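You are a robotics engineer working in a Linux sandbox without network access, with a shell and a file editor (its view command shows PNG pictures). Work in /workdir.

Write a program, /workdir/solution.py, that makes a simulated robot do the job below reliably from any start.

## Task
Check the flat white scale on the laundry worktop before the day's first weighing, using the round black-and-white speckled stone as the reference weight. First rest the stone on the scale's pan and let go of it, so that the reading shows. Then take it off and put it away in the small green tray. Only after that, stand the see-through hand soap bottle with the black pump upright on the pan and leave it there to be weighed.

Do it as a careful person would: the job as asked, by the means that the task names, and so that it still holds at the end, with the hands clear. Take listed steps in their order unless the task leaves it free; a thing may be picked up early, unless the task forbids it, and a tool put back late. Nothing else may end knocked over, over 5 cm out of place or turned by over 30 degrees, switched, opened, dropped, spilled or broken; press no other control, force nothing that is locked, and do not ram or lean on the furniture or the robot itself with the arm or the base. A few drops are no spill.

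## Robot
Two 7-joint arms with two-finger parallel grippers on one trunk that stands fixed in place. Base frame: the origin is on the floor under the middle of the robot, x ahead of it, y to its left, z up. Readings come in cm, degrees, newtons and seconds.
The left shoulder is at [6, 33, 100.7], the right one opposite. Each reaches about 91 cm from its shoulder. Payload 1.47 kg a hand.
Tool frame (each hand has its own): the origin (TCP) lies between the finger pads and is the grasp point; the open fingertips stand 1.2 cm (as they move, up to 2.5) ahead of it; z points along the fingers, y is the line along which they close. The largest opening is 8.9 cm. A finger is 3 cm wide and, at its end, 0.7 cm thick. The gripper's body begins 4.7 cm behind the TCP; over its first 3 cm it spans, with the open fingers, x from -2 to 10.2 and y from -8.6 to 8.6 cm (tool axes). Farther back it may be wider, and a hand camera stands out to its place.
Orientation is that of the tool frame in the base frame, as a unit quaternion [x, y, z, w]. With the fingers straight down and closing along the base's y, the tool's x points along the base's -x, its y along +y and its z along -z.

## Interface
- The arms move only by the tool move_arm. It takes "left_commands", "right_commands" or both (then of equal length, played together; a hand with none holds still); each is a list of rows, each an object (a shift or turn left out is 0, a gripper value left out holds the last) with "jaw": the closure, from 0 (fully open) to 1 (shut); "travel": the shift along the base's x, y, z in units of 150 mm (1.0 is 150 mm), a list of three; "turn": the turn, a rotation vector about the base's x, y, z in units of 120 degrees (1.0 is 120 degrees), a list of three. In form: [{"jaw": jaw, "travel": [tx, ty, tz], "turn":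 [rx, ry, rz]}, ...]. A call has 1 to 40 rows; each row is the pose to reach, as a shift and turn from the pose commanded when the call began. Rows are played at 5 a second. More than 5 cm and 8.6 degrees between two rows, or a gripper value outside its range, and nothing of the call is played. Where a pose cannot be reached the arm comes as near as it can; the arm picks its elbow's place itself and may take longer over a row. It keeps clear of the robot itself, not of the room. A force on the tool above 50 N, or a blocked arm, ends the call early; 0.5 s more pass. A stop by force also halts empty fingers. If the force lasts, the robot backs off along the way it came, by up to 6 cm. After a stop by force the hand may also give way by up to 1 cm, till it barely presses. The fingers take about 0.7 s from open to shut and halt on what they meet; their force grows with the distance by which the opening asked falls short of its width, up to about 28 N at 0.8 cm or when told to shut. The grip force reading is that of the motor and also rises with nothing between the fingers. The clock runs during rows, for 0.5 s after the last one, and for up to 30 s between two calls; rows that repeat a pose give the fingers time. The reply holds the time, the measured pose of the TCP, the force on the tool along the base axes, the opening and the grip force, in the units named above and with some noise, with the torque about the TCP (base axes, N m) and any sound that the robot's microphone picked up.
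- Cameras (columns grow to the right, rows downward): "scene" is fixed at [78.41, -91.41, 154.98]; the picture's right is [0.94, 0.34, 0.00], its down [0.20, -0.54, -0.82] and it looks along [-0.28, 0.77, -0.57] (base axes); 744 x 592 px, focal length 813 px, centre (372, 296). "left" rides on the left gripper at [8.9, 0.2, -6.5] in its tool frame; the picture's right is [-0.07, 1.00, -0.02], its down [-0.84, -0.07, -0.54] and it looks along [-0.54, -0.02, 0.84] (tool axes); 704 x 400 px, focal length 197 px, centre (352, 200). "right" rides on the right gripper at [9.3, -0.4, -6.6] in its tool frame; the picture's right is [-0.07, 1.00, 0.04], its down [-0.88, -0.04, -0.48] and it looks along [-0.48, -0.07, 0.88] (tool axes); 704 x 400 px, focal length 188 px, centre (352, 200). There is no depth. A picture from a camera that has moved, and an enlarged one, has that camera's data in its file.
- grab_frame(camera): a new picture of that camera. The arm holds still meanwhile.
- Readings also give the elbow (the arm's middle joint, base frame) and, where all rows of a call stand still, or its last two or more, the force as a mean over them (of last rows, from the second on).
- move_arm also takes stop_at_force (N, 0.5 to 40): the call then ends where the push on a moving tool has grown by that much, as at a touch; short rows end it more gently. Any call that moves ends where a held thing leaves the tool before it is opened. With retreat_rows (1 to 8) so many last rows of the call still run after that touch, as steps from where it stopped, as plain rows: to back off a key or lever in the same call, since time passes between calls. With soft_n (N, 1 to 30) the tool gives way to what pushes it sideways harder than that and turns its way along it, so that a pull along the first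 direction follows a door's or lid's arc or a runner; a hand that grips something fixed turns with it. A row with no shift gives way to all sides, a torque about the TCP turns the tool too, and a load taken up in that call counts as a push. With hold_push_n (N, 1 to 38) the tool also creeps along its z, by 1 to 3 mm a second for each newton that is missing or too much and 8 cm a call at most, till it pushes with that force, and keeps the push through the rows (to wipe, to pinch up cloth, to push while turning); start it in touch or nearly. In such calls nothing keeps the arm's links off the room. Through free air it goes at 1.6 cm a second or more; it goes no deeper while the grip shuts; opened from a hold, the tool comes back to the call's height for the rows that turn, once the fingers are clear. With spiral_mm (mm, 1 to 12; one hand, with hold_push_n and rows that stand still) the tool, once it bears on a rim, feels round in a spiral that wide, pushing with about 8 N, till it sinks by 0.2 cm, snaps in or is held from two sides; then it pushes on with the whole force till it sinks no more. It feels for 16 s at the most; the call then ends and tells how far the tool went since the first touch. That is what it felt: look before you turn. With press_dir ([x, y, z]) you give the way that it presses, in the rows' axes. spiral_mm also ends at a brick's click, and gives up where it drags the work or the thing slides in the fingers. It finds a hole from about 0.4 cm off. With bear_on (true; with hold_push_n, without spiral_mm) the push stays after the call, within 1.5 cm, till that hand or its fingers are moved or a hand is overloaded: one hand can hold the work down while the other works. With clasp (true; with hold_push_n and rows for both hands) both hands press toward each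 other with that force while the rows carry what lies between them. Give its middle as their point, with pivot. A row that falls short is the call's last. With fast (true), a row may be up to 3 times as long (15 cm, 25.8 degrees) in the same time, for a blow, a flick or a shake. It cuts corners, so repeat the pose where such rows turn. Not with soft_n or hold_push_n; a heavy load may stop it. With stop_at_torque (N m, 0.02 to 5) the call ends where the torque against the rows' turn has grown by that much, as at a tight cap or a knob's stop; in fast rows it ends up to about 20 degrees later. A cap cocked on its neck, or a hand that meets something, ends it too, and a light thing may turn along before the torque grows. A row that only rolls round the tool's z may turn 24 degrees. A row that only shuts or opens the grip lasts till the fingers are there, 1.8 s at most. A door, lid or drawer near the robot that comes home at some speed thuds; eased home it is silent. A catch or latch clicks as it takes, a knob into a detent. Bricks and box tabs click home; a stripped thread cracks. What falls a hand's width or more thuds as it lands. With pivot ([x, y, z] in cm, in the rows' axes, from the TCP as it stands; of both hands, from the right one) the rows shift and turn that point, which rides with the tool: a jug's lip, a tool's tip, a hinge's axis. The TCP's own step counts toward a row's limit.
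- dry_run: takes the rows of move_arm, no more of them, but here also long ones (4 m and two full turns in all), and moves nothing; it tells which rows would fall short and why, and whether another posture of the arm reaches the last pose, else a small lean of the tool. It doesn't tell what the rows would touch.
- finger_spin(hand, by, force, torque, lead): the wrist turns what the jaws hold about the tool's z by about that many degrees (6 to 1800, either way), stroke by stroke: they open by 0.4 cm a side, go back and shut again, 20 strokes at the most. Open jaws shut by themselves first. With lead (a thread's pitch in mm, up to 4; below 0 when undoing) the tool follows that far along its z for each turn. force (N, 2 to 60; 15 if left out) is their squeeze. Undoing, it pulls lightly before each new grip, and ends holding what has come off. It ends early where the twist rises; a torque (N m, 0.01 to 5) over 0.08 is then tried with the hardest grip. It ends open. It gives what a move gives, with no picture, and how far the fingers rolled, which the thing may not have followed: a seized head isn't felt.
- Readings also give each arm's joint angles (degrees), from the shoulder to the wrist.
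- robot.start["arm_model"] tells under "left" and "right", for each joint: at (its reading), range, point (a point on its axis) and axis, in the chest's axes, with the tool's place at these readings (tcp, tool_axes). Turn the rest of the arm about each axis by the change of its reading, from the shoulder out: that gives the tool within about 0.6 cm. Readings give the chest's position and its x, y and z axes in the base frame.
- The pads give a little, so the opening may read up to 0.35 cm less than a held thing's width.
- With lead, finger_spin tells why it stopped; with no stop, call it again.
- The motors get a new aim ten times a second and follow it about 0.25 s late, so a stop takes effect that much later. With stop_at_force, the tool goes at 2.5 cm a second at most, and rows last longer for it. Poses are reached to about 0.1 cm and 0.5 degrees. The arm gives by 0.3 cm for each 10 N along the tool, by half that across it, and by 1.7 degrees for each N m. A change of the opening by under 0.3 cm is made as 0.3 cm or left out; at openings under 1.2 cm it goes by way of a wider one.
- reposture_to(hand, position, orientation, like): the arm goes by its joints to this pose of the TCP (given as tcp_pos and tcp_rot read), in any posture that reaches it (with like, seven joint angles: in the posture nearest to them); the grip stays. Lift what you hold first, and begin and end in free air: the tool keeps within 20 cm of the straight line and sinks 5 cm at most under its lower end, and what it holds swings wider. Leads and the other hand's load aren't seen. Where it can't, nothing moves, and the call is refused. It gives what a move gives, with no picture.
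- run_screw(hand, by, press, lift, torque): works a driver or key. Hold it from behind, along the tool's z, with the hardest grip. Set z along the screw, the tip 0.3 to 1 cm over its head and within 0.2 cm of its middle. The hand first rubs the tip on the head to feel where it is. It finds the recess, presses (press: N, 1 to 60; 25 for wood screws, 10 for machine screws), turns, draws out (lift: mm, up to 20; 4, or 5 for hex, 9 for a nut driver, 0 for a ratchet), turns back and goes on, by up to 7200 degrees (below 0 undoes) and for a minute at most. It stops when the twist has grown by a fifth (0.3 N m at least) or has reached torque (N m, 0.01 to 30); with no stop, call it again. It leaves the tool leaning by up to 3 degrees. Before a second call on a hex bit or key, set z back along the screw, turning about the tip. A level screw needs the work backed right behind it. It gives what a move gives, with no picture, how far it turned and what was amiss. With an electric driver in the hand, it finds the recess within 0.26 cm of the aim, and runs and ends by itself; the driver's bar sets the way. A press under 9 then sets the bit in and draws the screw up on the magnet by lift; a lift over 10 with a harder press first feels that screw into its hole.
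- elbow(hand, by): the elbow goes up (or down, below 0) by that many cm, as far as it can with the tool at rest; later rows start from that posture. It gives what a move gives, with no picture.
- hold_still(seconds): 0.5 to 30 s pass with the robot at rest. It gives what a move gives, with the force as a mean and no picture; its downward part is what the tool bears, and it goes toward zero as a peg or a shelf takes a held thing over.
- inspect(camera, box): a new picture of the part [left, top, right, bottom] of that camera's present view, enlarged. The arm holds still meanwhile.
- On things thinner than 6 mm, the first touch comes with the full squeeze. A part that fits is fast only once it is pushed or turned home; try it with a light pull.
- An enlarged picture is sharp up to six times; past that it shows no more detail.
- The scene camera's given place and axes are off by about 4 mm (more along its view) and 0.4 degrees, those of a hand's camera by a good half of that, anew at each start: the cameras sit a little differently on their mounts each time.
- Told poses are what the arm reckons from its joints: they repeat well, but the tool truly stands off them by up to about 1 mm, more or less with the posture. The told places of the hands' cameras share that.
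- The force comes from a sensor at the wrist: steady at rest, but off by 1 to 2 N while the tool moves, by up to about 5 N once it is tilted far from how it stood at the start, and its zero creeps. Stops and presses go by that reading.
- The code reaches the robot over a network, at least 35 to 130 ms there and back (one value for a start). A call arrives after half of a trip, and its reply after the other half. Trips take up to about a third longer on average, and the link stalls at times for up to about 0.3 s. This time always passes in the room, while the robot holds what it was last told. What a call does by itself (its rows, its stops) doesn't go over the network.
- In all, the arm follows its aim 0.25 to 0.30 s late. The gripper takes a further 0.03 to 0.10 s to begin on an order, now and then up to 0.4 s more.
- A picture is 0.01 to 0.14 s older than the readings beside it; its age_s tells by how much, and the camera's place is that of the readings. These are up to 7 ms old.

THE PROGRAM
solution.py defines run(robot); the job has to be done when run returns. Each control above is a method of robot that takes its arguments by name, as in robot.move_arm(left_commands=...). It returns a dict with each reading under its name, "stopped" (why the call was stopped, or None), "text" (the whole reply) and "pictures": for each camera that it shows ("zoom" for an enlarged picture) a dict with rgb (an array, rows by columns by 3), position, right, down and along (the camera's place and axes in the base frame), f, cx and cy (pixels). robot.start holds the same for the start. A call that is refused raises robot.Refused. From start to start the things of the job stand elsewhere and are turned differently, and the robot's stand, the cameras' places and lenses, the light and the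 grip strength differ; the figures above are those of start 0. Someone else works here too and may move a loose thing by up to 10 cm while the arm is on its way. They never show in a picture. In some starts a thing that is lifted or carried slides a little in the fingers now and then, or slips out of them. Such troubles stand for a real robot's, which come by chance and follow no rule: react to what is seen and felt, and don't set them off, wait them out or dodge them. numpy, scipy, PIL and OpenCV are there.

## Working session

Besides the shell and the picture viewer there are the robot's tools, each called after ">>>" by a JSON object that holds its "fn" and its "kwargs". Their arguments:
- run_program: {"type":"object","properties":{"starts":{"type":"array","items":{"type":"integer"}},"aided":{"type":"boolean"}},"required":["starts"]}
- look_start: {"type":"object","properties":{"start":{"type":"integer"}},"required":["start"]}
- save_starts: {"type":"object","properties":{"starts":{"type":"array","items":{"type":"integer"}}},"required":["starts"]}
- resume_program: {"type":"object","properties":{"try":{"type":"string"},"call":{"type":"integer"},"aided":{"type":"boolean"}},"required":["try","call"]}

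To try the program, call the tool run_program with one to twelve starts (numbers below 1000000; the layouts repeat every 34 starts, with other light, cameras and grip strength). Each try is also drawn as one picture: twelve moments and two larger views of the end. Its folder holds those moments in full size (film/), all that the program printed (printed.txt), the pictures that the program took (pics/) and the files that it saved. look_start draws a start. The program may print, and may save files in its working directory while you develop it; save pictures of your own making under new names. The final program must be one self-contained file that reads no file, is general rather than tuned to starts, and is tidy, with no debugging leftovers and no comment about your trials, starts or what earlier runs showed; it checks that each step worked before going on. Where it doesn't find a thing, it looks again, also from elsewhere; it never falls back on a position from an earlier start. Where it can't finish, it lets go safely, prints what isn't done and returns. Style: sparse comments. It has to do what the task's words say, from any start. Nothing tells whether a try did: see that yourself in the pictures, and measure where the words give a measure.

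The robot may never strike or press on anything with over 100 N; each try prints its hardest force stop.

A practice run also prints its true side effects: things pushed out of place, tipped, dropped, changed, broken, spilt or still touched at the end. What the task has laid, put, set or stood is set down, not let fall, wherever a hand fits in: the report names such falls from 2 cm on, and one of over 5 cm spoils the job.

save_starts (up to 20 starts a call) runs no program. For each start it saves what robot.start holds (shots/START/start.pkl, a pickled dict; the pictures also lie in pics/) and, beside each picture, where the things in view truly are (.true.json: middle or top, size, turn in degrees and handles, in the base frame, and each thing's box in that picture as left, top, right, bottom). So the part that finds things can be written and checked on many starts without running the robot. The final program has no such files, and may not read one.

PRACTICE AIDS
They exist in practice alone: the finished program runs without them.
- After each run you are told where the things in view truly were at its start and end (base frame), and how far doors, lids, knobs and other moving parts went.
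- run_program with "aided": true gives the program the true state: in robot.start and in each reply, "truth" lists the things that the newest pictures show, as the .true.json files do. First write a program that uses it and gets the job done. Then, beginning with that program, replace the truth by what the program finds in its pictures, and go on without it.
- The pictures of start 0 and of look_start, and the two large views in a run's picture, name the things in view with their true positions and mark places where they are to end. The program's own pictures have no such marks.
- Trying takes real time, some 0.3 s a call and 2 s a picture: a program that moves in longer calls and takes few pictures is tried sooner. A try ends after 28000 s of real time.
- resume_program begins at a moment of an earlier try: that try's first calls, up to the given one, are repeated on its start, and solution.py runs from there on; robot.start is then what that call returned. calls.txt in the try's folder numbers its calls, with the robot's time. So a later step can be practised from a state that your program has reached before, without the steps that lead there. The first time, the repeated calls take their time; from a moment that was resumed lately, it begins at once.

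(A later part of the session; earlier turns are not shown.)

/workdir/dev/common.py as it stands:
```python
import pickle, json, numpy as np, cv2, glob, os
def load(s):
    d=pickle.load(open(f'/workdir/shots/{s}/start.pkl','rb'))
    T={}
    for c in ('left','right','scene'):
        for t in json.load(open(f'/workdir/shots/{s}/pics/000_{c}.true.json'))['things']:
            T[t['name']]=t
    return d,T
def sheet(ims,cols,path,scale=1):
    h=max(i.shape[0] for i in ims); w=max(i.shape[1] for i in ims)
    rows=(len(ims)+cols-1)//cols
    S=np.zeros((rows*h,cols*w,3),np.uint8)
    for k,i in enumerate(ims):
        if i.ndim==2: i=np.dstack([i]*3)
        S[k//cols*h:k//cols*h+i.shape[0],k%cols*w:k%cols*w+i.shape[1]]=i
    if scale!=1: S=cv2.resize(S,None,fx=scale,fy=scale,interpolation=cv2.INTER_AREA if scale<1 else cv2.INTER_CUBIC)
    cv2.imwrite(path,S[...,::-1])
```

View /workdir/dev/a.png

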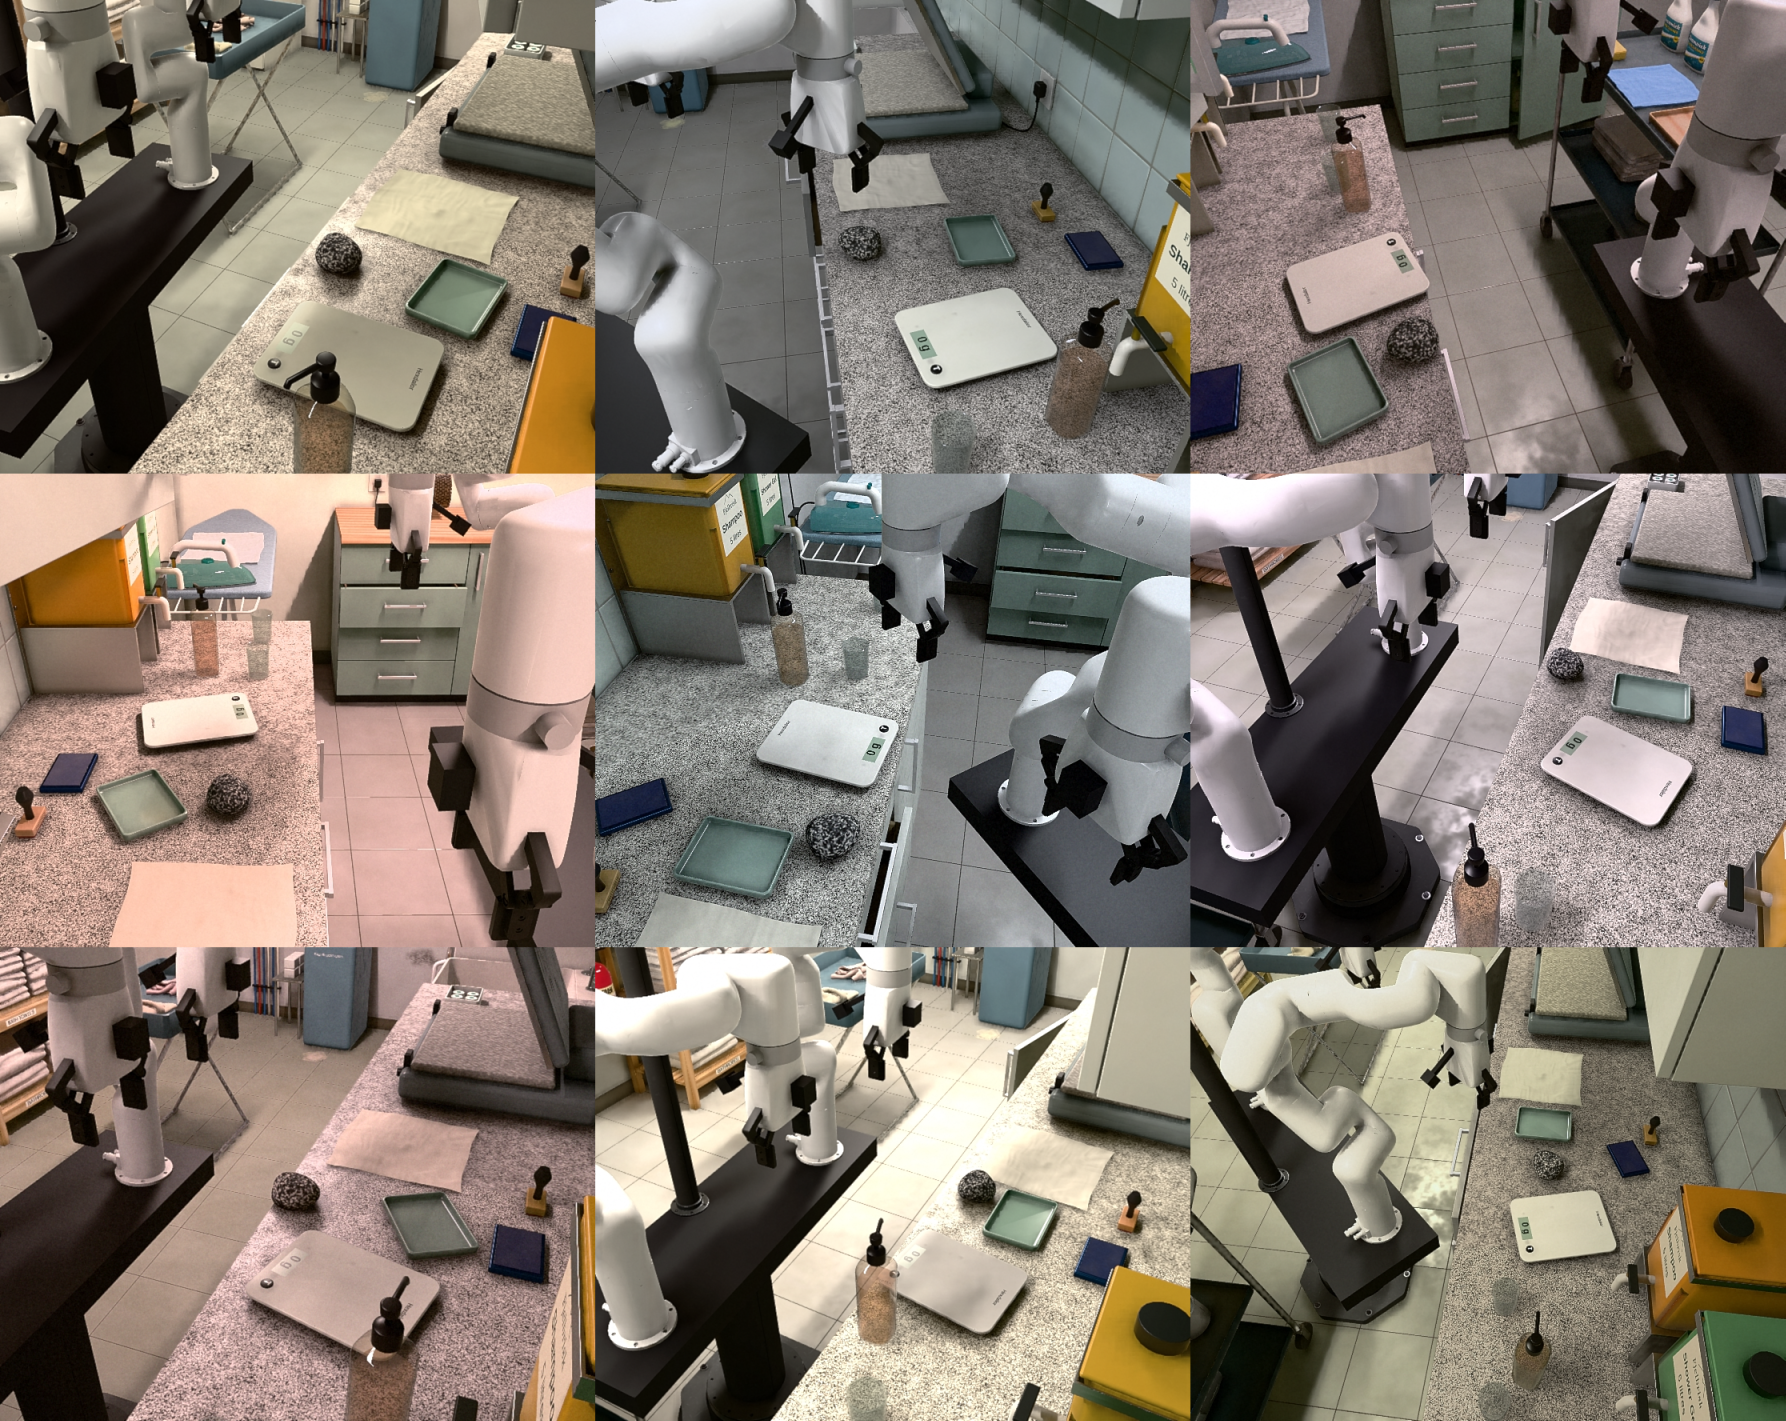

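View /workdir/dev/b.png

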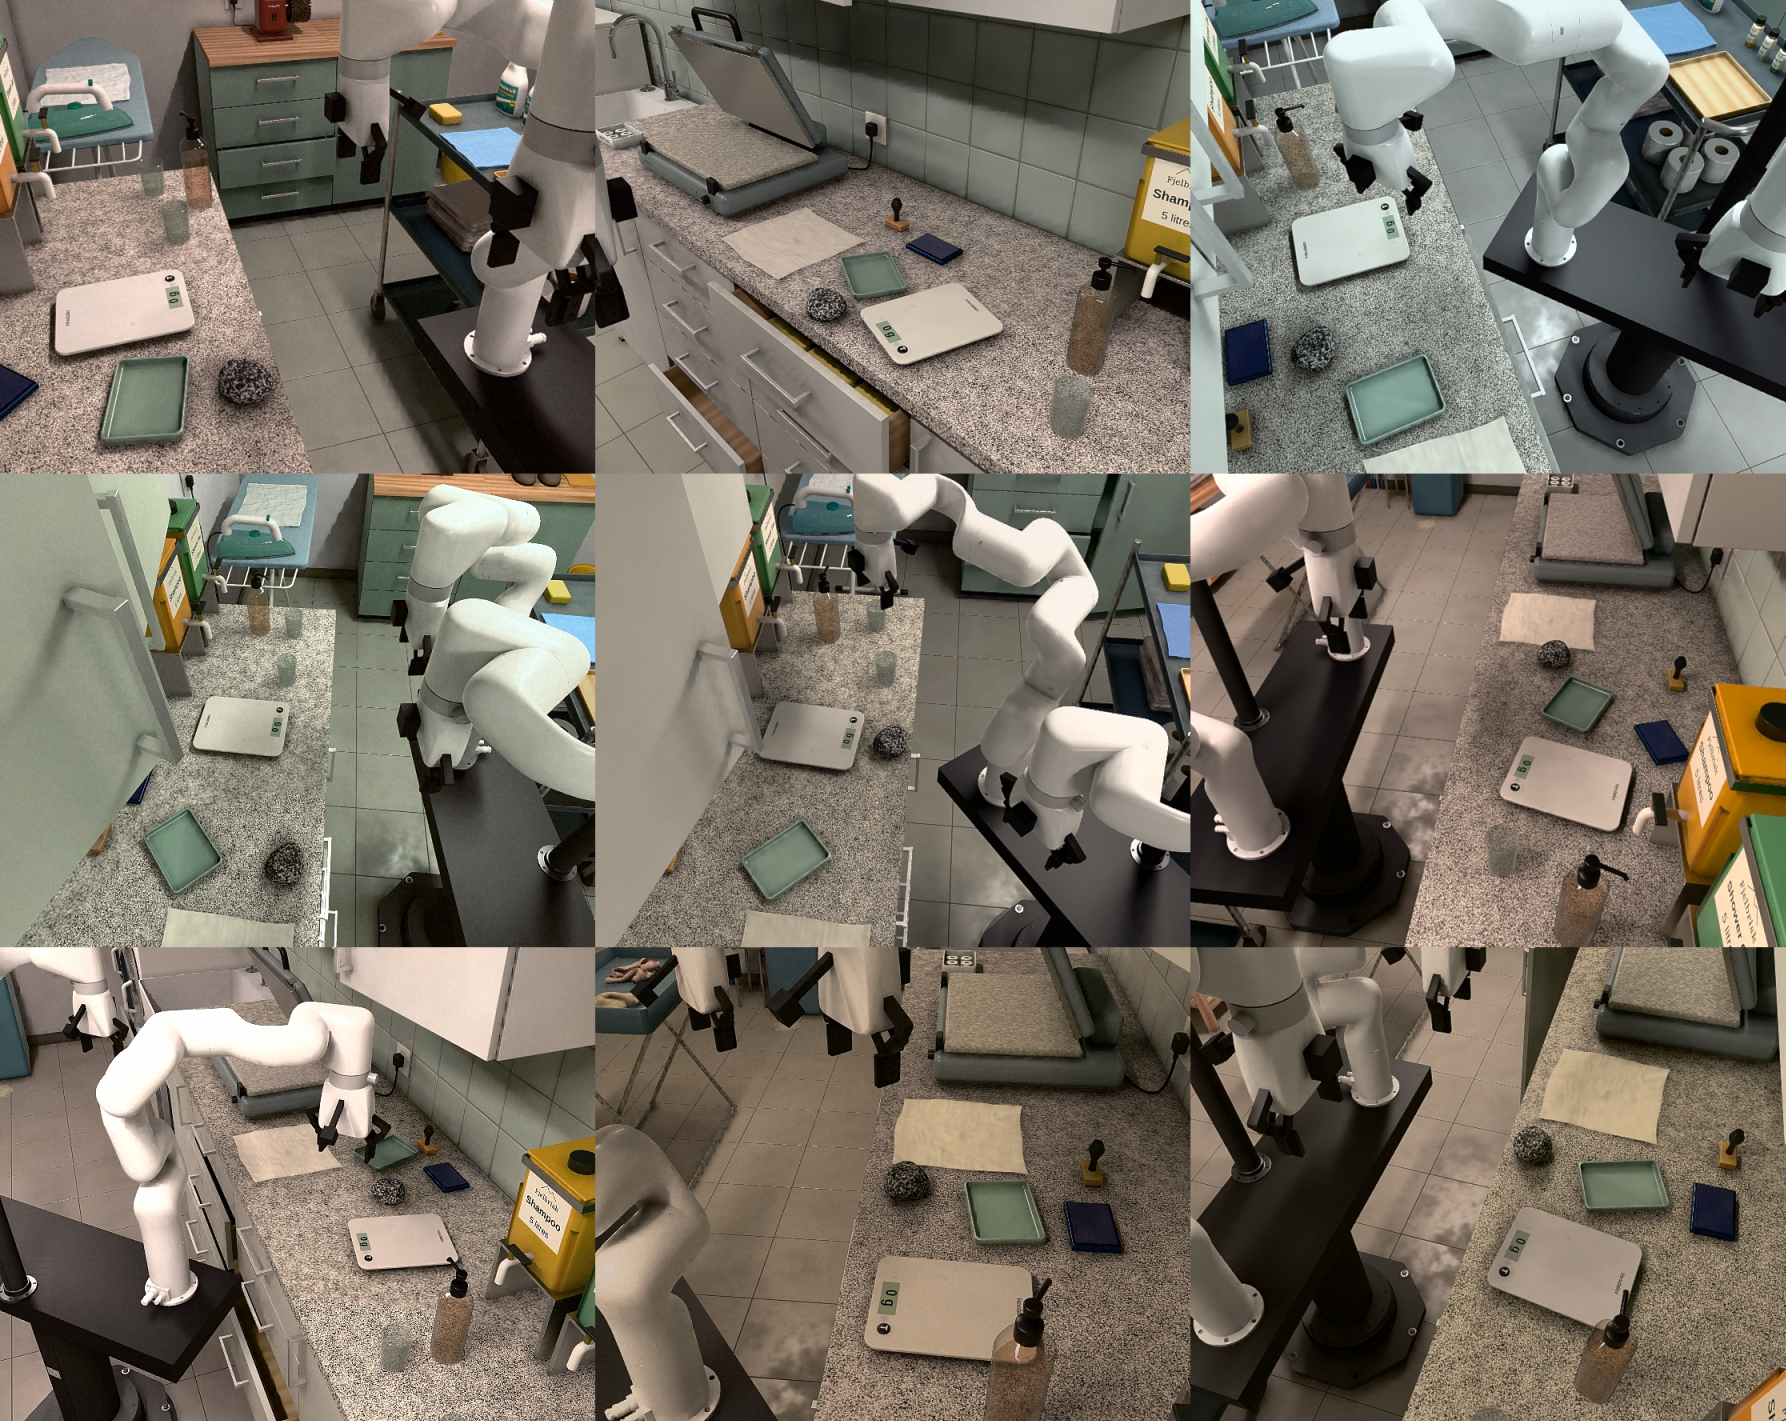

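>>> {"fn": "save_starts", "kwargs": {"starts": [20,21,22,23,24,25,26,27,28,29,30,31,32,33,34,35,36,37,38,39]}}

```text
shots/20: start.pkl, pics/000_scene.true.json, pics/000_right.true.json, pics/000_left.true.json
shots/21: start.pkl, pics/000_scene.true.json, pics/000_right.true.json, pics/000_left.true.json
shots/22: start.pkl, pics/000_scene.true.json, pics/000_right.true.json, pics/000_left.true.json
shots/23: start.pkl, pics/000_scene.true.json, pics/000_right.true.json, pics/000_left.true.json
shots/24: start.pkl, pics/000_scene.true.json, pics/000_right.true.json, pics/000_left.true.json
shots/25: start.pkl, pics/000_scene.true.json, pics/000_right.true.json, pics/000_left.true.json
shots/26: start.pkl, pics/000_scene.true.json, pics/000_right.true.json, pics/000_left.true.json
shots/27: start.pkl, pics/000_scene.true.json, pics/000_right.true.json, pics/000_left.true.json
shots/28: start.pkl, pics/000_scene.true.json, pics/000_right.true.json, pics/000_left.true.json
shots/29: start.pkl, pics/000_scene.true.json, pics/000_right.true.json, pics/000_left.true.json
shots/30: start.pkl, pics/000_scene.true.json, pics/000_right.true.json, pics/000_left.true.json
shots/31: start.pkl, pics/000_scene.true.json, pics/000_right.true.json, pics/000_left.true.json
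shots/32: start.pkl, pics/000_scene.true.json, pics/000_right.true.json, pics/000_left.true.json
shots/33: start.pkl, pics/000_scene.true.json, pics/000_right.true.json, pics/000_left.true.json
shots/34: start.pkl, pics/000_scene.true.json, pics/000_right.true.json, pics/000_left.true.json
shots/35: start.pkl, pics/000_scene.true.json, pics/000_right.true.json, pics/000_left.true.json
shots/36: start.pkl, pics/000_scene.true.json, pics/000_right.true.json, pics/000_left.true.json
shots/37: start.pkl, pics/000_scene.true.json, pics/000_right.true.json, pics/000_left.true.json
shots/38: start.pkl, pics/000_scene.true.json, pics/000_right.true.json, pics/000_left.true.json
shots/39: start.pkl, pics/000_scene.true.json, pics/000_right.true.json, pics/000_left.true.json
```

```bash
cd /workdir/dev; python3 -c "
from common import *
for s in range(18,40):
    d,T=load(s)
    print(s,'L',d['left_tcp_pos'],'R',d['right_tcp_pos'],'cam',d['pictures']['scene']['position'])
    print('   ',' | '.join(f\"{n.split()[-1] if 'tap' not in n else n[:3]+'tap'} {t.get('centre',t.get('top'))} {t.get('yaw','')}\" for n,t in T.items() if n.split()[-1] in('stone','pan','tray','bottle','beaker','tap')), T['massage stone']['size'],T['hand soap bottle']['size'])
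ims=[load(s)[0]['pictures']['scene']['rgb'] for s in range(18,34)]
sheet(ims,4,'a.png',0.65)
"
```

```text
18 L [18.73, 70.97, 117.05] R [31.74, 4.3, 118.17] cam [ 80.86  96.61 170.04]
    stone [-1.4, 64.3, 92.8] 129.0 | pan [37.8, 77.9, 92.3] -12.0 | tray [15.4, 77.8, 91.3] -123.0 | bottle [59.0, 78.1, 99.7] -132.0 | shatap [51.3, 87.8, 112.0]  | beaker [53.6, 64.4, 94.3] 139.0 [8.2, 7.7, 4.4] [5.8, 5.8, 18.3]
19 L [33.86, 42.26, 120.94] R [37.21, -43.3, 115.52] cam [  36.35 -108.56  206.22]
    stone [65.8, -13.5, 92.2] 72.0 | pan [78.3, -40.1, 91.7] -79.0 | tray [78.3, -19.1, 90.7] 93.0 | bottle [77.4, -59.7, 99.1] 38.0 | beaker [65.8, -66.7, 93.7] 36.0 [8.2, 7.7, 4.4] [5.8, 5.8, 18.3]
20 L [31.98, -0.33, 122.32] R [40.54, -48.06, 121.01] cam [-52.35 -88.51 176.52]
    stone [33.1, -54.9, 92.3] -113.0 | pan [32.3, -81.2, 91.9] -138.0 | tray [46.1, -47.7, 90.9] -62.0 | bottle [6.8, -106.8, 99.2] 122.0 [8.2, 7.7, 4.4] [5.8, 5.8, 18.3]
21 L [31.41, -6.3, 114.96] R [36.04, -50.23, 113.33] cam [ -36.03 -121.3   165.75]
    stone [36.3, -53.2, 91.3] -27.0 | pan [29.1, -83.7, 90.8] -155.0 | tray [44.4, -72.2, 89.8] 30.0 | bottle [11.4, -111.7, 98.2] -128.0 [8.2, 7.7, 4.4] [5.8, 5.8, 18.3]
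22 L [33.87, 42.17, 116.94] R [28.2, -27.19, 118.82] cam [ 40.78 -92.11 174.67]
    stone [77.9, -17.4, 91.5] 138.0 | pan [85.3, -43.8, 91.1] -78.0 | tray [92.2, -19.9, 90.1] 77.0 | bottle [65.2, -62.7, 98.5] -119.0 [8.2, 7.7, 4.4] [5.8, 5.8, 18.3]
23 L [31.7, -4.38, 114.67] R [37.56, -40.19, 115.99] cam [-55.41 -82.02 157.58]
    stone [44.2, -58.9, 92.3] -17.0 | pan [31.1, -80.1, 91.8] -150.0 | tray [61.4, -64.2, 90.8] -70.0 | bottle [11.8, -95.1, 99.2] -132.0 [8.2, 7.7, 4.4] [5.8, 5.8, 18.3]
24 L [38.63, -6.6, 111.38] R [26.97, -40.84, 121.65] cam [ 89.22  21.49 194.13]
    stone [47.1, -35.3, 91.6] -22.0 | pan [51.1, -56.6, 91.2] -135.0 | tray [73.2, -41.4, 90.2] -132.0 | bottle [29.7, -63.2, 98.5] -145.0 | beaker [20.7, -70.4, 93.1] 51.0 [8.2, 7.7, 4.4] [5.8, 5.8, 18.3]
25 L [32.01, -1.09, 122.34] R [31.62, -46.31, 115.52] cam [ 50.18 -99.78 171.42]
    stone [57.6, -13.6, 91.7] -74.0 | pan [63.9, -33.1, 91.3] -96.0 | tray [73.5, -10.9, 90.3] 168.0 | bottle [56.6, -71.2, 98.7] 109.0 | beaker [58.7, -62.7, 93.3] 84.0 [8.2, 7.7, 4.4] [5.8, 5.8, 18.3]
26 L [29.5, 25.74, 119.48] R [31.99, 0.6, 120.82] cam [ 93.7  -16.55 181.12]
    stone [69.7, 24.6, 93.1] 4.0 | pan [89.0, 36.1, 92.7] -52.0 | tray [80.6, 55.3, 91.7] 127.0 | bottle [95.2, 24.4, 100.1] 128.0 [8.2, 7.7, 4.4] [5.8, 5.8, 18.3]
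27 L [31.93, -2.56, 117.32] R [31.4, -44.5, 116.62] cam [ 54.22  23.35 173.01]
    stone [62.2, -23.4, 93.2] 65.0 | pan [69.8, -37.9, 92.7] -85.0 | tray [75.3, -21.5, 91.7] -5.0 | bottle [77.5, -53.7, 100.1] -18.0 [8.2, 7.7, 4.4] [5.8, 5.8, 18.3]
28 L [46.51, 39.17, 113.31] R [39.09, -2.22, 115.16] cam [ 78.47 -79.14 167.3 ]
    stone [64.8, 17.4, 91.3] 10.0 | pan [79.5, 29.8, 90.9] -36.0 | tray [59.1, 46.4, 89.9] -85.0 | bottle [82.0, 10.7, 98.3] 94.0 [8.2, 7.7, 4.4] [5.8, 5.8, 18.3]
29 L [38.71, -5.88, 121.82] R [31.57, -46.63, 120.02] cam [ 57.61  33.63 153.76]
    stone [64.2, -25.2, 92.4] 170.0 | pan [69.1, -47.6, 92.0] -97.0 | tray [78.4, -27.3, 91.0] 79.0 | bottle [67.3, -62.8, 99.3] -55.0 [8.2, 7.7, 4.4] [5.8, 5.8, 18.3]
30 L [41.79, 49.98, 117.35] R [38.87, 4.83, 112.49] cam [108.16  98.46 160.54]
    stone [0.5, 68.0, 92.7] 92.0 | pan [33.8, 85.1, 92.2] 22.0 | tray [0.9, 93.8, 91.2] 85.0 | bottle [67.5, 86.7, 99.6] 176.0 | beaker [56.1, 74.7, 94.2] -178.0 | tray [61.9, -16.1, 88.1] -178.0 [8.2, 7.7, 4.4] [5.8, 5.8, 18.3]
31 L [40.3, 53.75, 114.6] R [33.81, -19.77, 122.62] cam [ 67.66 -69.02 172.41]
    stone [56.5, 0.7, 92.4] -86.0 | pan [72.4, -21.0, 92.0] -113.0 | tray [81.5, 5.7, 91.0] -177.0 | bottle [74.9, -39.0, 99.4] -131.0 [8.2, 7.7, 4.4] [5.8, 5.8, 18.3]
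32 L [31.94, -2.64, 115.56] R [39.75, -48.7, 118.6] cam [ -8.18 -92.16 156.57]
    stone [40.1, -49.8, 91.6] -50.0 | pan [54.6, -67.3, 91.2] -136.0 | tray [84.0, -43.3, 90.2] -99.0 | bottle [41.9, -78.8, 98.5] 20.0 | shatap [32.6, -88.7, 110.8]  [8.2, 7.7, 4.4] [5.8, 5.8, 18.3]
33 L [39.06, 1.62, 115.09] R [28.2, -27.16, 121.18] cam [ 69.    35.38 170.43]
    stone [58.9, -14.0, 92.7] -123.0 | pan [71.1, -33.3, 92.3] -106.0 | tray [72.8, -10.6, 91.3] -85.0 | bottle [88.2, -45.3, 99.7] 113.0 [8.2, 7.7, 4.4] [5.8, 5.8, 18.3]
34 L [46.15, 3.85, 124.08] R [27.82, -27.54, 119.71] cam [ 19.04 -64.4  167.78]
    stone [56.3, -9.3, 92.3] -44.0 | pan [66.0, -30.9, 91.9] -96.0 | tray [75.6, -12.0, 90.9] 76.0 | bottle [66.4, -49.9, 99.2] -51.0 [8.2, 7.7, 4.4] [5.8, 5.8, 18.3]
35 L [39.13, -1.9, 115.72] R [34.31, -40.71, 120.33] cam [ -12.43 -100.77  163.53]
    stone [45.1, -36.8, 93.2] 137.0 | pan [37.2, -67.2, 92.7] -128.0 | tray [60.2, -54.6, 91.7] -139.0 | bottle [28.8, -84.4, 100.1] 55.0 [8.2, 7.7, 4.4] [5.8, 5.8, 18.3]
36 L [39.15, 1.06, 117.83] R [30.23, -24.92, 116.98] cam [ 65.58 -73.15 173.61]
    stone [62.3, -15.0, 93.0] 44.0 | pan [71.7, -30.6, 92.6] -76.0 | tray [74.5, -10.1, 91.6] 108.0 | bottle [68.4, -53.4, 100.0] -92.0 [8.2, 7.7, 4.4] [5.8, 5.8, 18.3]
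37 L [38.92, 4.43, 120.1] R [35.29, -29.94, 116.04] cam [ 63.54 -85.29 157.69]
    stone [64.1, 0.5, 92.0] 114.0 | pan [72.8, -25.8, 91.6] -80.0 | tray [79.2, -0.2, 90.6] -62.0 | bottle [70.3, -49.6, 98.9] 6.0 | beaker [58.3, -47.1, 93.5] 86.0 [8.2, 7.7, 4.4] [5.8, 5.8, 18.3]
38 L [31.78, -4.26, 119.93] R [30.31, -42.32, 119.64] cam [ 69.77   0.94 172.41]
    stone [48.6, -33.7, 93.1] 178.0 | pan [41.3, -53.8, 92.7] -139.0 | tray [62.6, -38.1, 91.7] -44.0 | bottle [37.7, -74.2, 100.0] 132.0 | beaker [25.8, -68.9, 94.6] 17.0 [8.2, 7.7, 4.4] [5.8, 5.8, 18.3]
39 L [36.56, 13.98, 118.04] R [34.42, -18.71, 115.38] cam [ 53.56  60.32 155.01]
    stone [53.8, 15.2, 92.6] -28.0 | pan [70.0, -10.0, 92.1] -108.0 | tray [71.7, 11.6, 91.1] -176.0 | bottle [55.9, -45.9, 99.5] -169.0 | beaker [61.9, -40.1, 94.1] 91.0 [8.2, 7.7, 4.4] [5.8, 5.8, 18.3]
```

View /workdir/dev/a.png

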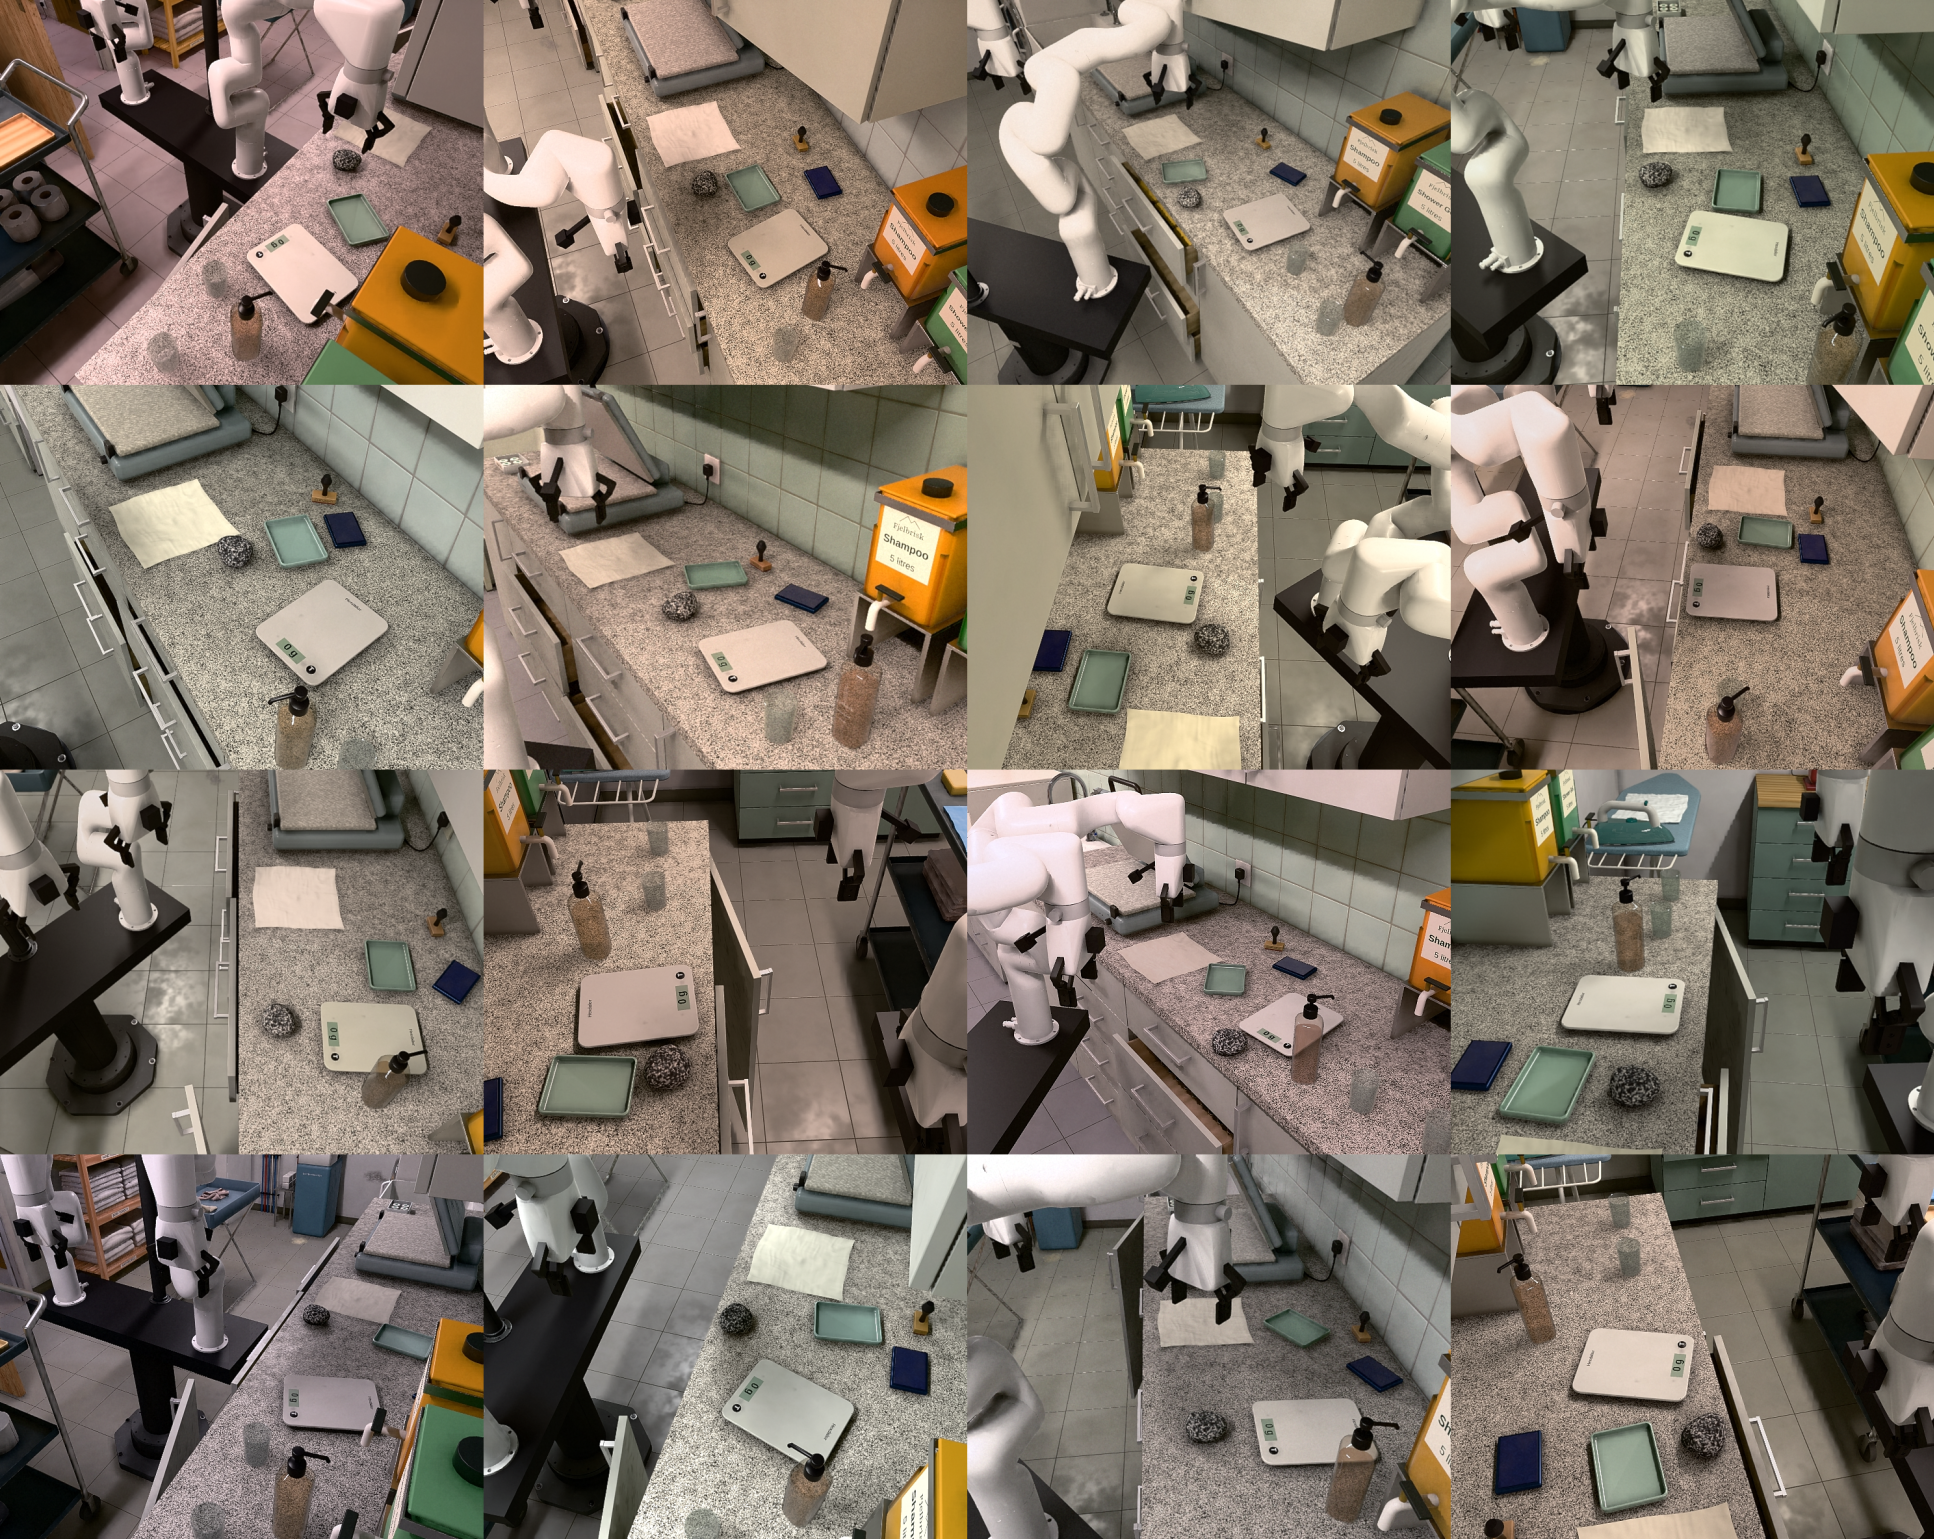

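```bash
cd /workdir; cat > dev/lib0.py <<'E'
import numpy as np, cv2, pickle, time
from scipy.spatial.transform import Rotation as Rot, Slerp
def tool(az,tilt,roll=0):
    a,t=np.radians([az,tilt])
    z=np.array([np.cos(a)*np.sin(t),np.sin(a)*np.sin(t),-np.cos(t)])
    x=np.array([np.cos(a)*np.cos(t),np.sin(a)*np.cos(t),np.sin(t)])
    return Rot.from_matrix(np.c_[x,np.cross(z,x),z])*Rot.from_rotvec([0,0,np.radians(roll)])
class Arm:
    def __init__(s,robot,side): s.r=robot; s.side=side; s.last=robot.start
    @property
    def p(s): return np.array(s.last[s.side+'_tcp_pos'],float)
    @property
    def R(s): return Rot.from_quat(s.last[s.side+'_tcp_rot'])
    def rows(s,p,R,step=3.0,jaw=None):
        d=np.array(p)-s.p; w=np.degrees((R*s.R.inv()).as_rotvec())
        n=int(max(1,np.ceil(np.linalg.norm(d)/step),np.ceil(np.linalg.norm(w)/8)))
        rows=[dict(travel=list(map(float,d*k/n/15)),turn=list(map(float,w*k/n/120))) for k in range(1,n+1)]
        if jaw is not None:
            for r in rows: r['jaw']=jaw
        return rows
    def go(s,p,R=None,step=3.0,jaw=None,**kw):
        s.last=s.r.move_arm(**{s.side+'_commands':s.rows(p,R if R is not None else s.R,step,jaw)},**kw); return s.last
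    def jaw(s,j):
        s.last=s.r.move_arm(**{s.side+'_commands':[dict(jaw=j)]*3}); return s.last
    def brief(s,tag):
        l=s.last; k=s.side
        print(tag,'t',l['time'],l[k+'_tcp_pos'],'F',l[k+'_contact_force'],'T',l[k+'_ft_torque'],'w',l[k+'_grip_width'],l[k+'_grasp_force'],'q',l[k+'_joint angles'],'stop',l['stopped'],list(l.get('pictures',{})))
E
cat dev/lib0.py > solution.py; cat >> solution.py <<'E'
def proj(c,P):
    d=np.array(P)-c['position']; return np.array([c['cx']+c['f']*(d@c['right'])/(d@c['along']),c['cy']+c['f']*(d@c['down'])/(d@c['along'])])
def run(robot):
    T={t['name']:t for t in robot.start['truth']}
    sc=robot.start['pictures']['scene']; out={}
    def zoom(name,P,r,cam='scene',c=None):
        c=c or sc
        u,v=proj(c,P); h=r*c['f']/np.linalg.norm(np.array(P)-c['position'])
        H,W=c['rgb'].shape[:2]
        rep=robot.inspect(camera=cam,box=[int(max(0,u-h)),int(max(0,v-h)),int(min(W,u+h)),int(min(H,v+h))])
        out[name]=(rep['pictures']['zoom'],a.p,a.R.as_quat()); return rep
    a=Arm(robot,'right')
    rep=zoom('stone',T['massage stone']['centre'],8); print(rep['text'],rep.keys(),{k:(v if k!='rgb' else v.shape) for k,v in rep['pictures']['zoom'].items()})
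    a.last=robot.reposture_to(hand='right',position=[52,-25,118],orientation=list(map(float,tool(10,30).as_quat())),like=[10,-20,0,90,0,80,0]); print(a.last['text'])
    rep=robot.grab_frame(camera='right'); print(rep['text'][:300]); out['look']=(rep['pictures']['right'],a.p,a.R.as_quat())
    P=np.array([62,-28,112.])
    y=sc['position']-P; y/=np.linalg.norm(y); z=np.array([1,0,-.3]); z-=y*(z@y); z/=np.linalg.norm(z)
    R=Rot.from_matrix(np.c_[np.cross(y,z),y,z])
    rep=robot.dry_run(right_commands=a.rows(P,R)); print(rep)
    rep=robot.dry_run(right_commands=a.rows([100,-20,100],tool(0,30),step=10)); print(rep)
    a.go(P,R); print(a.last['text'],a.last.keys()); a.brief('side')
    zoom('side',P-z*9,14); zoom('side_wide',P-z*18,26)
    a.jaw(0.35); a.brief('jaw .35'); zoom('side35',P-z*9,14); a.jaw(0)
    R2=R*Rot.from_rotvec([0,0,np.pi/2]); a.go(P,R2); a.brief('top'); zoom('top',P-z*9,14);  zoom('top_wide',P-z*18,26)
    a.jaw(0.14); a.brief('jaw .14'); zoom('top14',P-z*9,14)
    a.jaw(0.35); a.brief('jaw .35'); zoom('top35',P-z*9,14); a.jaw(0)
    B=np.array(T['hand soap bottle']['centre'])
    a.go([45,-33,115],tool(-10,60)); a.brief('mid')
    a.go([B[0]-15*np.cos(.5),B[1]+15*np.sin(.5),104],tool(-28.6,80)); a.brief('bottle')
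    c=robot.grab_frame(camera='right')['pictures']['right']; out['bottle_full']=(c,a.p,a.R.as_quat())
    zoom('bottle',B+[0,0,2],15,'right',c)
    a.go([45,-33,115],tool(0,45))
    S=np.array(T['massage stone']['centre'])
    R=tool(25,35); a.go(S+[-3,-1.5,9],R); a.brief('over stone')
    c=robot.grab_frame(camera='right')['pictures']['right']; out['stone_full']=(c,a.p,a.R.as_quat())
    zoom('stone_hand',S,9,'right',c)
    rep=robot.inspect(camera='right',box=[0,0,704,400]); print(rep['pictures']['zoom']['rgb'].shape,rep['time'] if 'time' in rep else None)
    rep=robot.inspect(camera='right',box=[176,100,528,300]); print(rep['pictures']['zoom']['rgb'].shape)
    pickle.dump(out,open('geo.pkl','wb'))
E
```

```text
(no output)
```

>>> {"fn": "run_program", "kwargs": {"starts": [0], "aided": true}}

```text
start 0: the program ran to its end; ended at 25 s after 29 calls; force stops 0; side effects: none; picture: runs/003_start0/film.png
truly, at the start (base frame, cm): massage stone middle [56.3, -9.3, 92.3], turned -44.0 degrees; bench scale pan top [66.0, -30.9, 91.9], turned -96.0 degrees; trinket tray middle [75.6, -12.0, 90.9], turned 76.0 degrees; hand soap bottle middle [66.4, -49.9, 99.2], turned -51.0 degrees; hand soap pump middle [65.9, -50.7, 110.1], slid to -0.0 (shut 0.0, open 1.1); bench scale tare button middle [55.1, -35.3, 92.0], slid to -0.0 (shut 0.0, open 0.2); refill beaker middle [57.0, -61.1, 93.8], turned 84.0 degrees; bench scale middle [64.2, -30.7, 91.0], turned -96.0 degrees
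truly, at the end (base frame, cm): massage stone middle [56.3, -9.3, 92.3], turned -44.0 degrees; bench scale pan top [66.0, -30.9, 91.9], turned -96.0 degrees; trinket tray middle [75.6, -12.0, 90.9], turned 76.0 degrees; hand soap bottle middle [66.4, -49.9, 99.2], turned -51.0 degrees; bench scale middle [64.2, -30.7, 91.0], turned -96.0 degrees; bench scale tare button middle [55.1, -35.3, 92.0], slid to -0.0 (shut 0.0, open 0.2); linen guest cloth middle [68.5, 12.3, 90.1], its own corners [[79.4, -1.4, 90.1], [82.3, 22.3, 90.2], [58.4, 25.4, 90.1], [55.4, 1.7, 90.2]], 100% lying open; folded duster middle [61.8, -10.8, 72.3]; laundry unit third top drawer middle [68.6, -12.5, 74.9], slid to 4.31 (shut 0.0, open 39.0); folded duster middle [60.1, -26.2, 72.3]; folded duster middle [63.3, 4.6, 72.3]; ink pad middle [88.5, -16.1, 90.8], turned 84.0 degrees; check stamp middle [91.9, -2.4, 93.8], turned -96.0 degrees; hand soap pump middle [65.9, -50.7, 110.1], slid to -0.0 (shut 0.0, open 1.1)
truly, parts that move: hand soap pump slides from 0 (shut) to 11 (open) mm: -0 at the start, -0 to -0 on the way, -0 at the end; bench scale tare button slides from 0 (shut) to 2 (open) mm: -0 at the start, -0 to -0 on the way, -0 at the end; shampoo canister tap turns from 0 (shut) to 90 (open) degrees: 0 at the start, 0 to 0 on the way, 0 at the end; laundry unit third top drawer slides from 0 (shut) to 390 (open) mm: 43.1 at the start, 43.1 to 43.1 on the way, 43.1 at the end
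 0, 'foot_top_z': [90.1, 97.6]}], 'pictures': {}}
time: 6.0
left_tcp_pos: [32.09, 0.44, 120.68]
left_tcp_rot: [-0.001, 1.0, -0.001, 0.0]
left_contact_force: [-0.1, 0.1, 0.1]
left_ft_torque: [0.0, -0.01, -0.01]
left_grip_width: 8.89
left_grasp_force: 0.2
left_joint angles: [39.6, -5.7, 10.6, 83.2, 1.1, 102.5, -129.5]
left_elbow: [7.11, 30.9, 130.38]
right_tcp_pos: [62.01, -27.95, 112.15]
right_tcp_rot: [0.767, 0.258, 0.562, 0.17]
right_contact_force: [0.7, -1.7, 2.0]
right_ft_torque: [0.08, 0.3, 0.25]
right_grip_width: 8.89
right_grasp_force: 0.0
right_joint angles: [-25.9, -11.3, 31.1, 143.1, 2.4, -25.1, -31.1]
right_elbow: [6.0, -30.01, 130.3]
right joints allow a turn about the tool's z of: [330.0, -270.0]
chest position: [-0.01, 0.01, 100.7]
chest axes: [[1.0, 0.0, 0.0001], [0.0, 1.0, -0.0001], [-0.0001, 0.0001, 1.0]] dict_keys(['stopped', 'text', 'time', 'left_tcp_pos', 'left_tcp_rot', 'left_contact_force', 'left_ft_torque', 'left_grip_width', 'left_grasp_force', 'left_joint angles', 'left_elbow', 'right_tcp_pos', 'right_tcp_rot', 'right_contact_force', 'right_ft_torque', 'right_grip_width', 'right_grasp_force', 'right_joint angles', 'right_elbow', "right joints allow a turn about the tool's z of", 'chest position', 'chest axes', 'truth', 'pictures'])
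side t 6.0 [62.01, -27.95, 112.15] F [0.7, -1.7, 2.0] T [0.08, 0.3, 0.25] w 8.89 0.0 q [-25.9, -11.3, 31.1, 143.1, 2.4, -25.1, -31.1] stop None []
jaw .35 t 7.5 [62.03, -28.0, 112.11] F [0.7, -1.1, 1.9] T [0.06, 0.3, 0.17] w 5.81 0.2 q [-26.0, -11.3, 31.2, 143.1, 2.5, -25.2, -31.1] stop None []
top t 12.1 [61.99, -27.88, 111.96] F [0.9, -1.0, 1.9] T [0.06, 0.32, 0.17] w 8.89 0.0 q [-0.5, -9.4, 10.1, 142.8, 14.6, -25.9, 45.6] stop None []
jaw .14 t 13.6 [61.99, -27.93, 111.95] F [0.7, -1.4, 2.0] T [0.07, 0.31, 0.22] w 7.68 0.0 q [-0.6, -9.4, 10.1, 142.8, 14.6, -26.0, 45.5] stop None []
jaw .35 t 15.0 [61.99, -27.93, 111.95] F [0.9, -1.3, 2.1] T [0.07, 0.34, 0.2] w 5.81 0.0 q [-0.6, -9.4, 10.1, 142.8, 14.6, -26.0, 45.5] stop None []
mid t 18.8 [44.93, -33.13, 115.05] F [1.1, -1.1, 1.7] T [0.13, 0.29, 0.13] w 8.89 0.1 q [-10.0, -56.6, 11.4, 159.1, -1.1, 17.5, 12.2] stop None []
bottle t 20.5 [53.32, -42.63, 104.03] F [2.4, -1.2, 1.8] T [0.18, 0.29, 0.01] w 8.89 0.0 q [-84.8, -39.7, 82.3, 162.1, 16.8, -43.6, 31.7] stop None []
over stone t 25.0 [53.36, -10.71, 101.36] F [-0.5, -0.6, 1.3] T [0.04, 0.03, 0.03] w 8.89 0.0 q [19.2, -11.3, 6.1, 136.0, 2.2, 20.3, -1.6] stop None []
(400, 704, 3) None
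(400, 704, 3)
```

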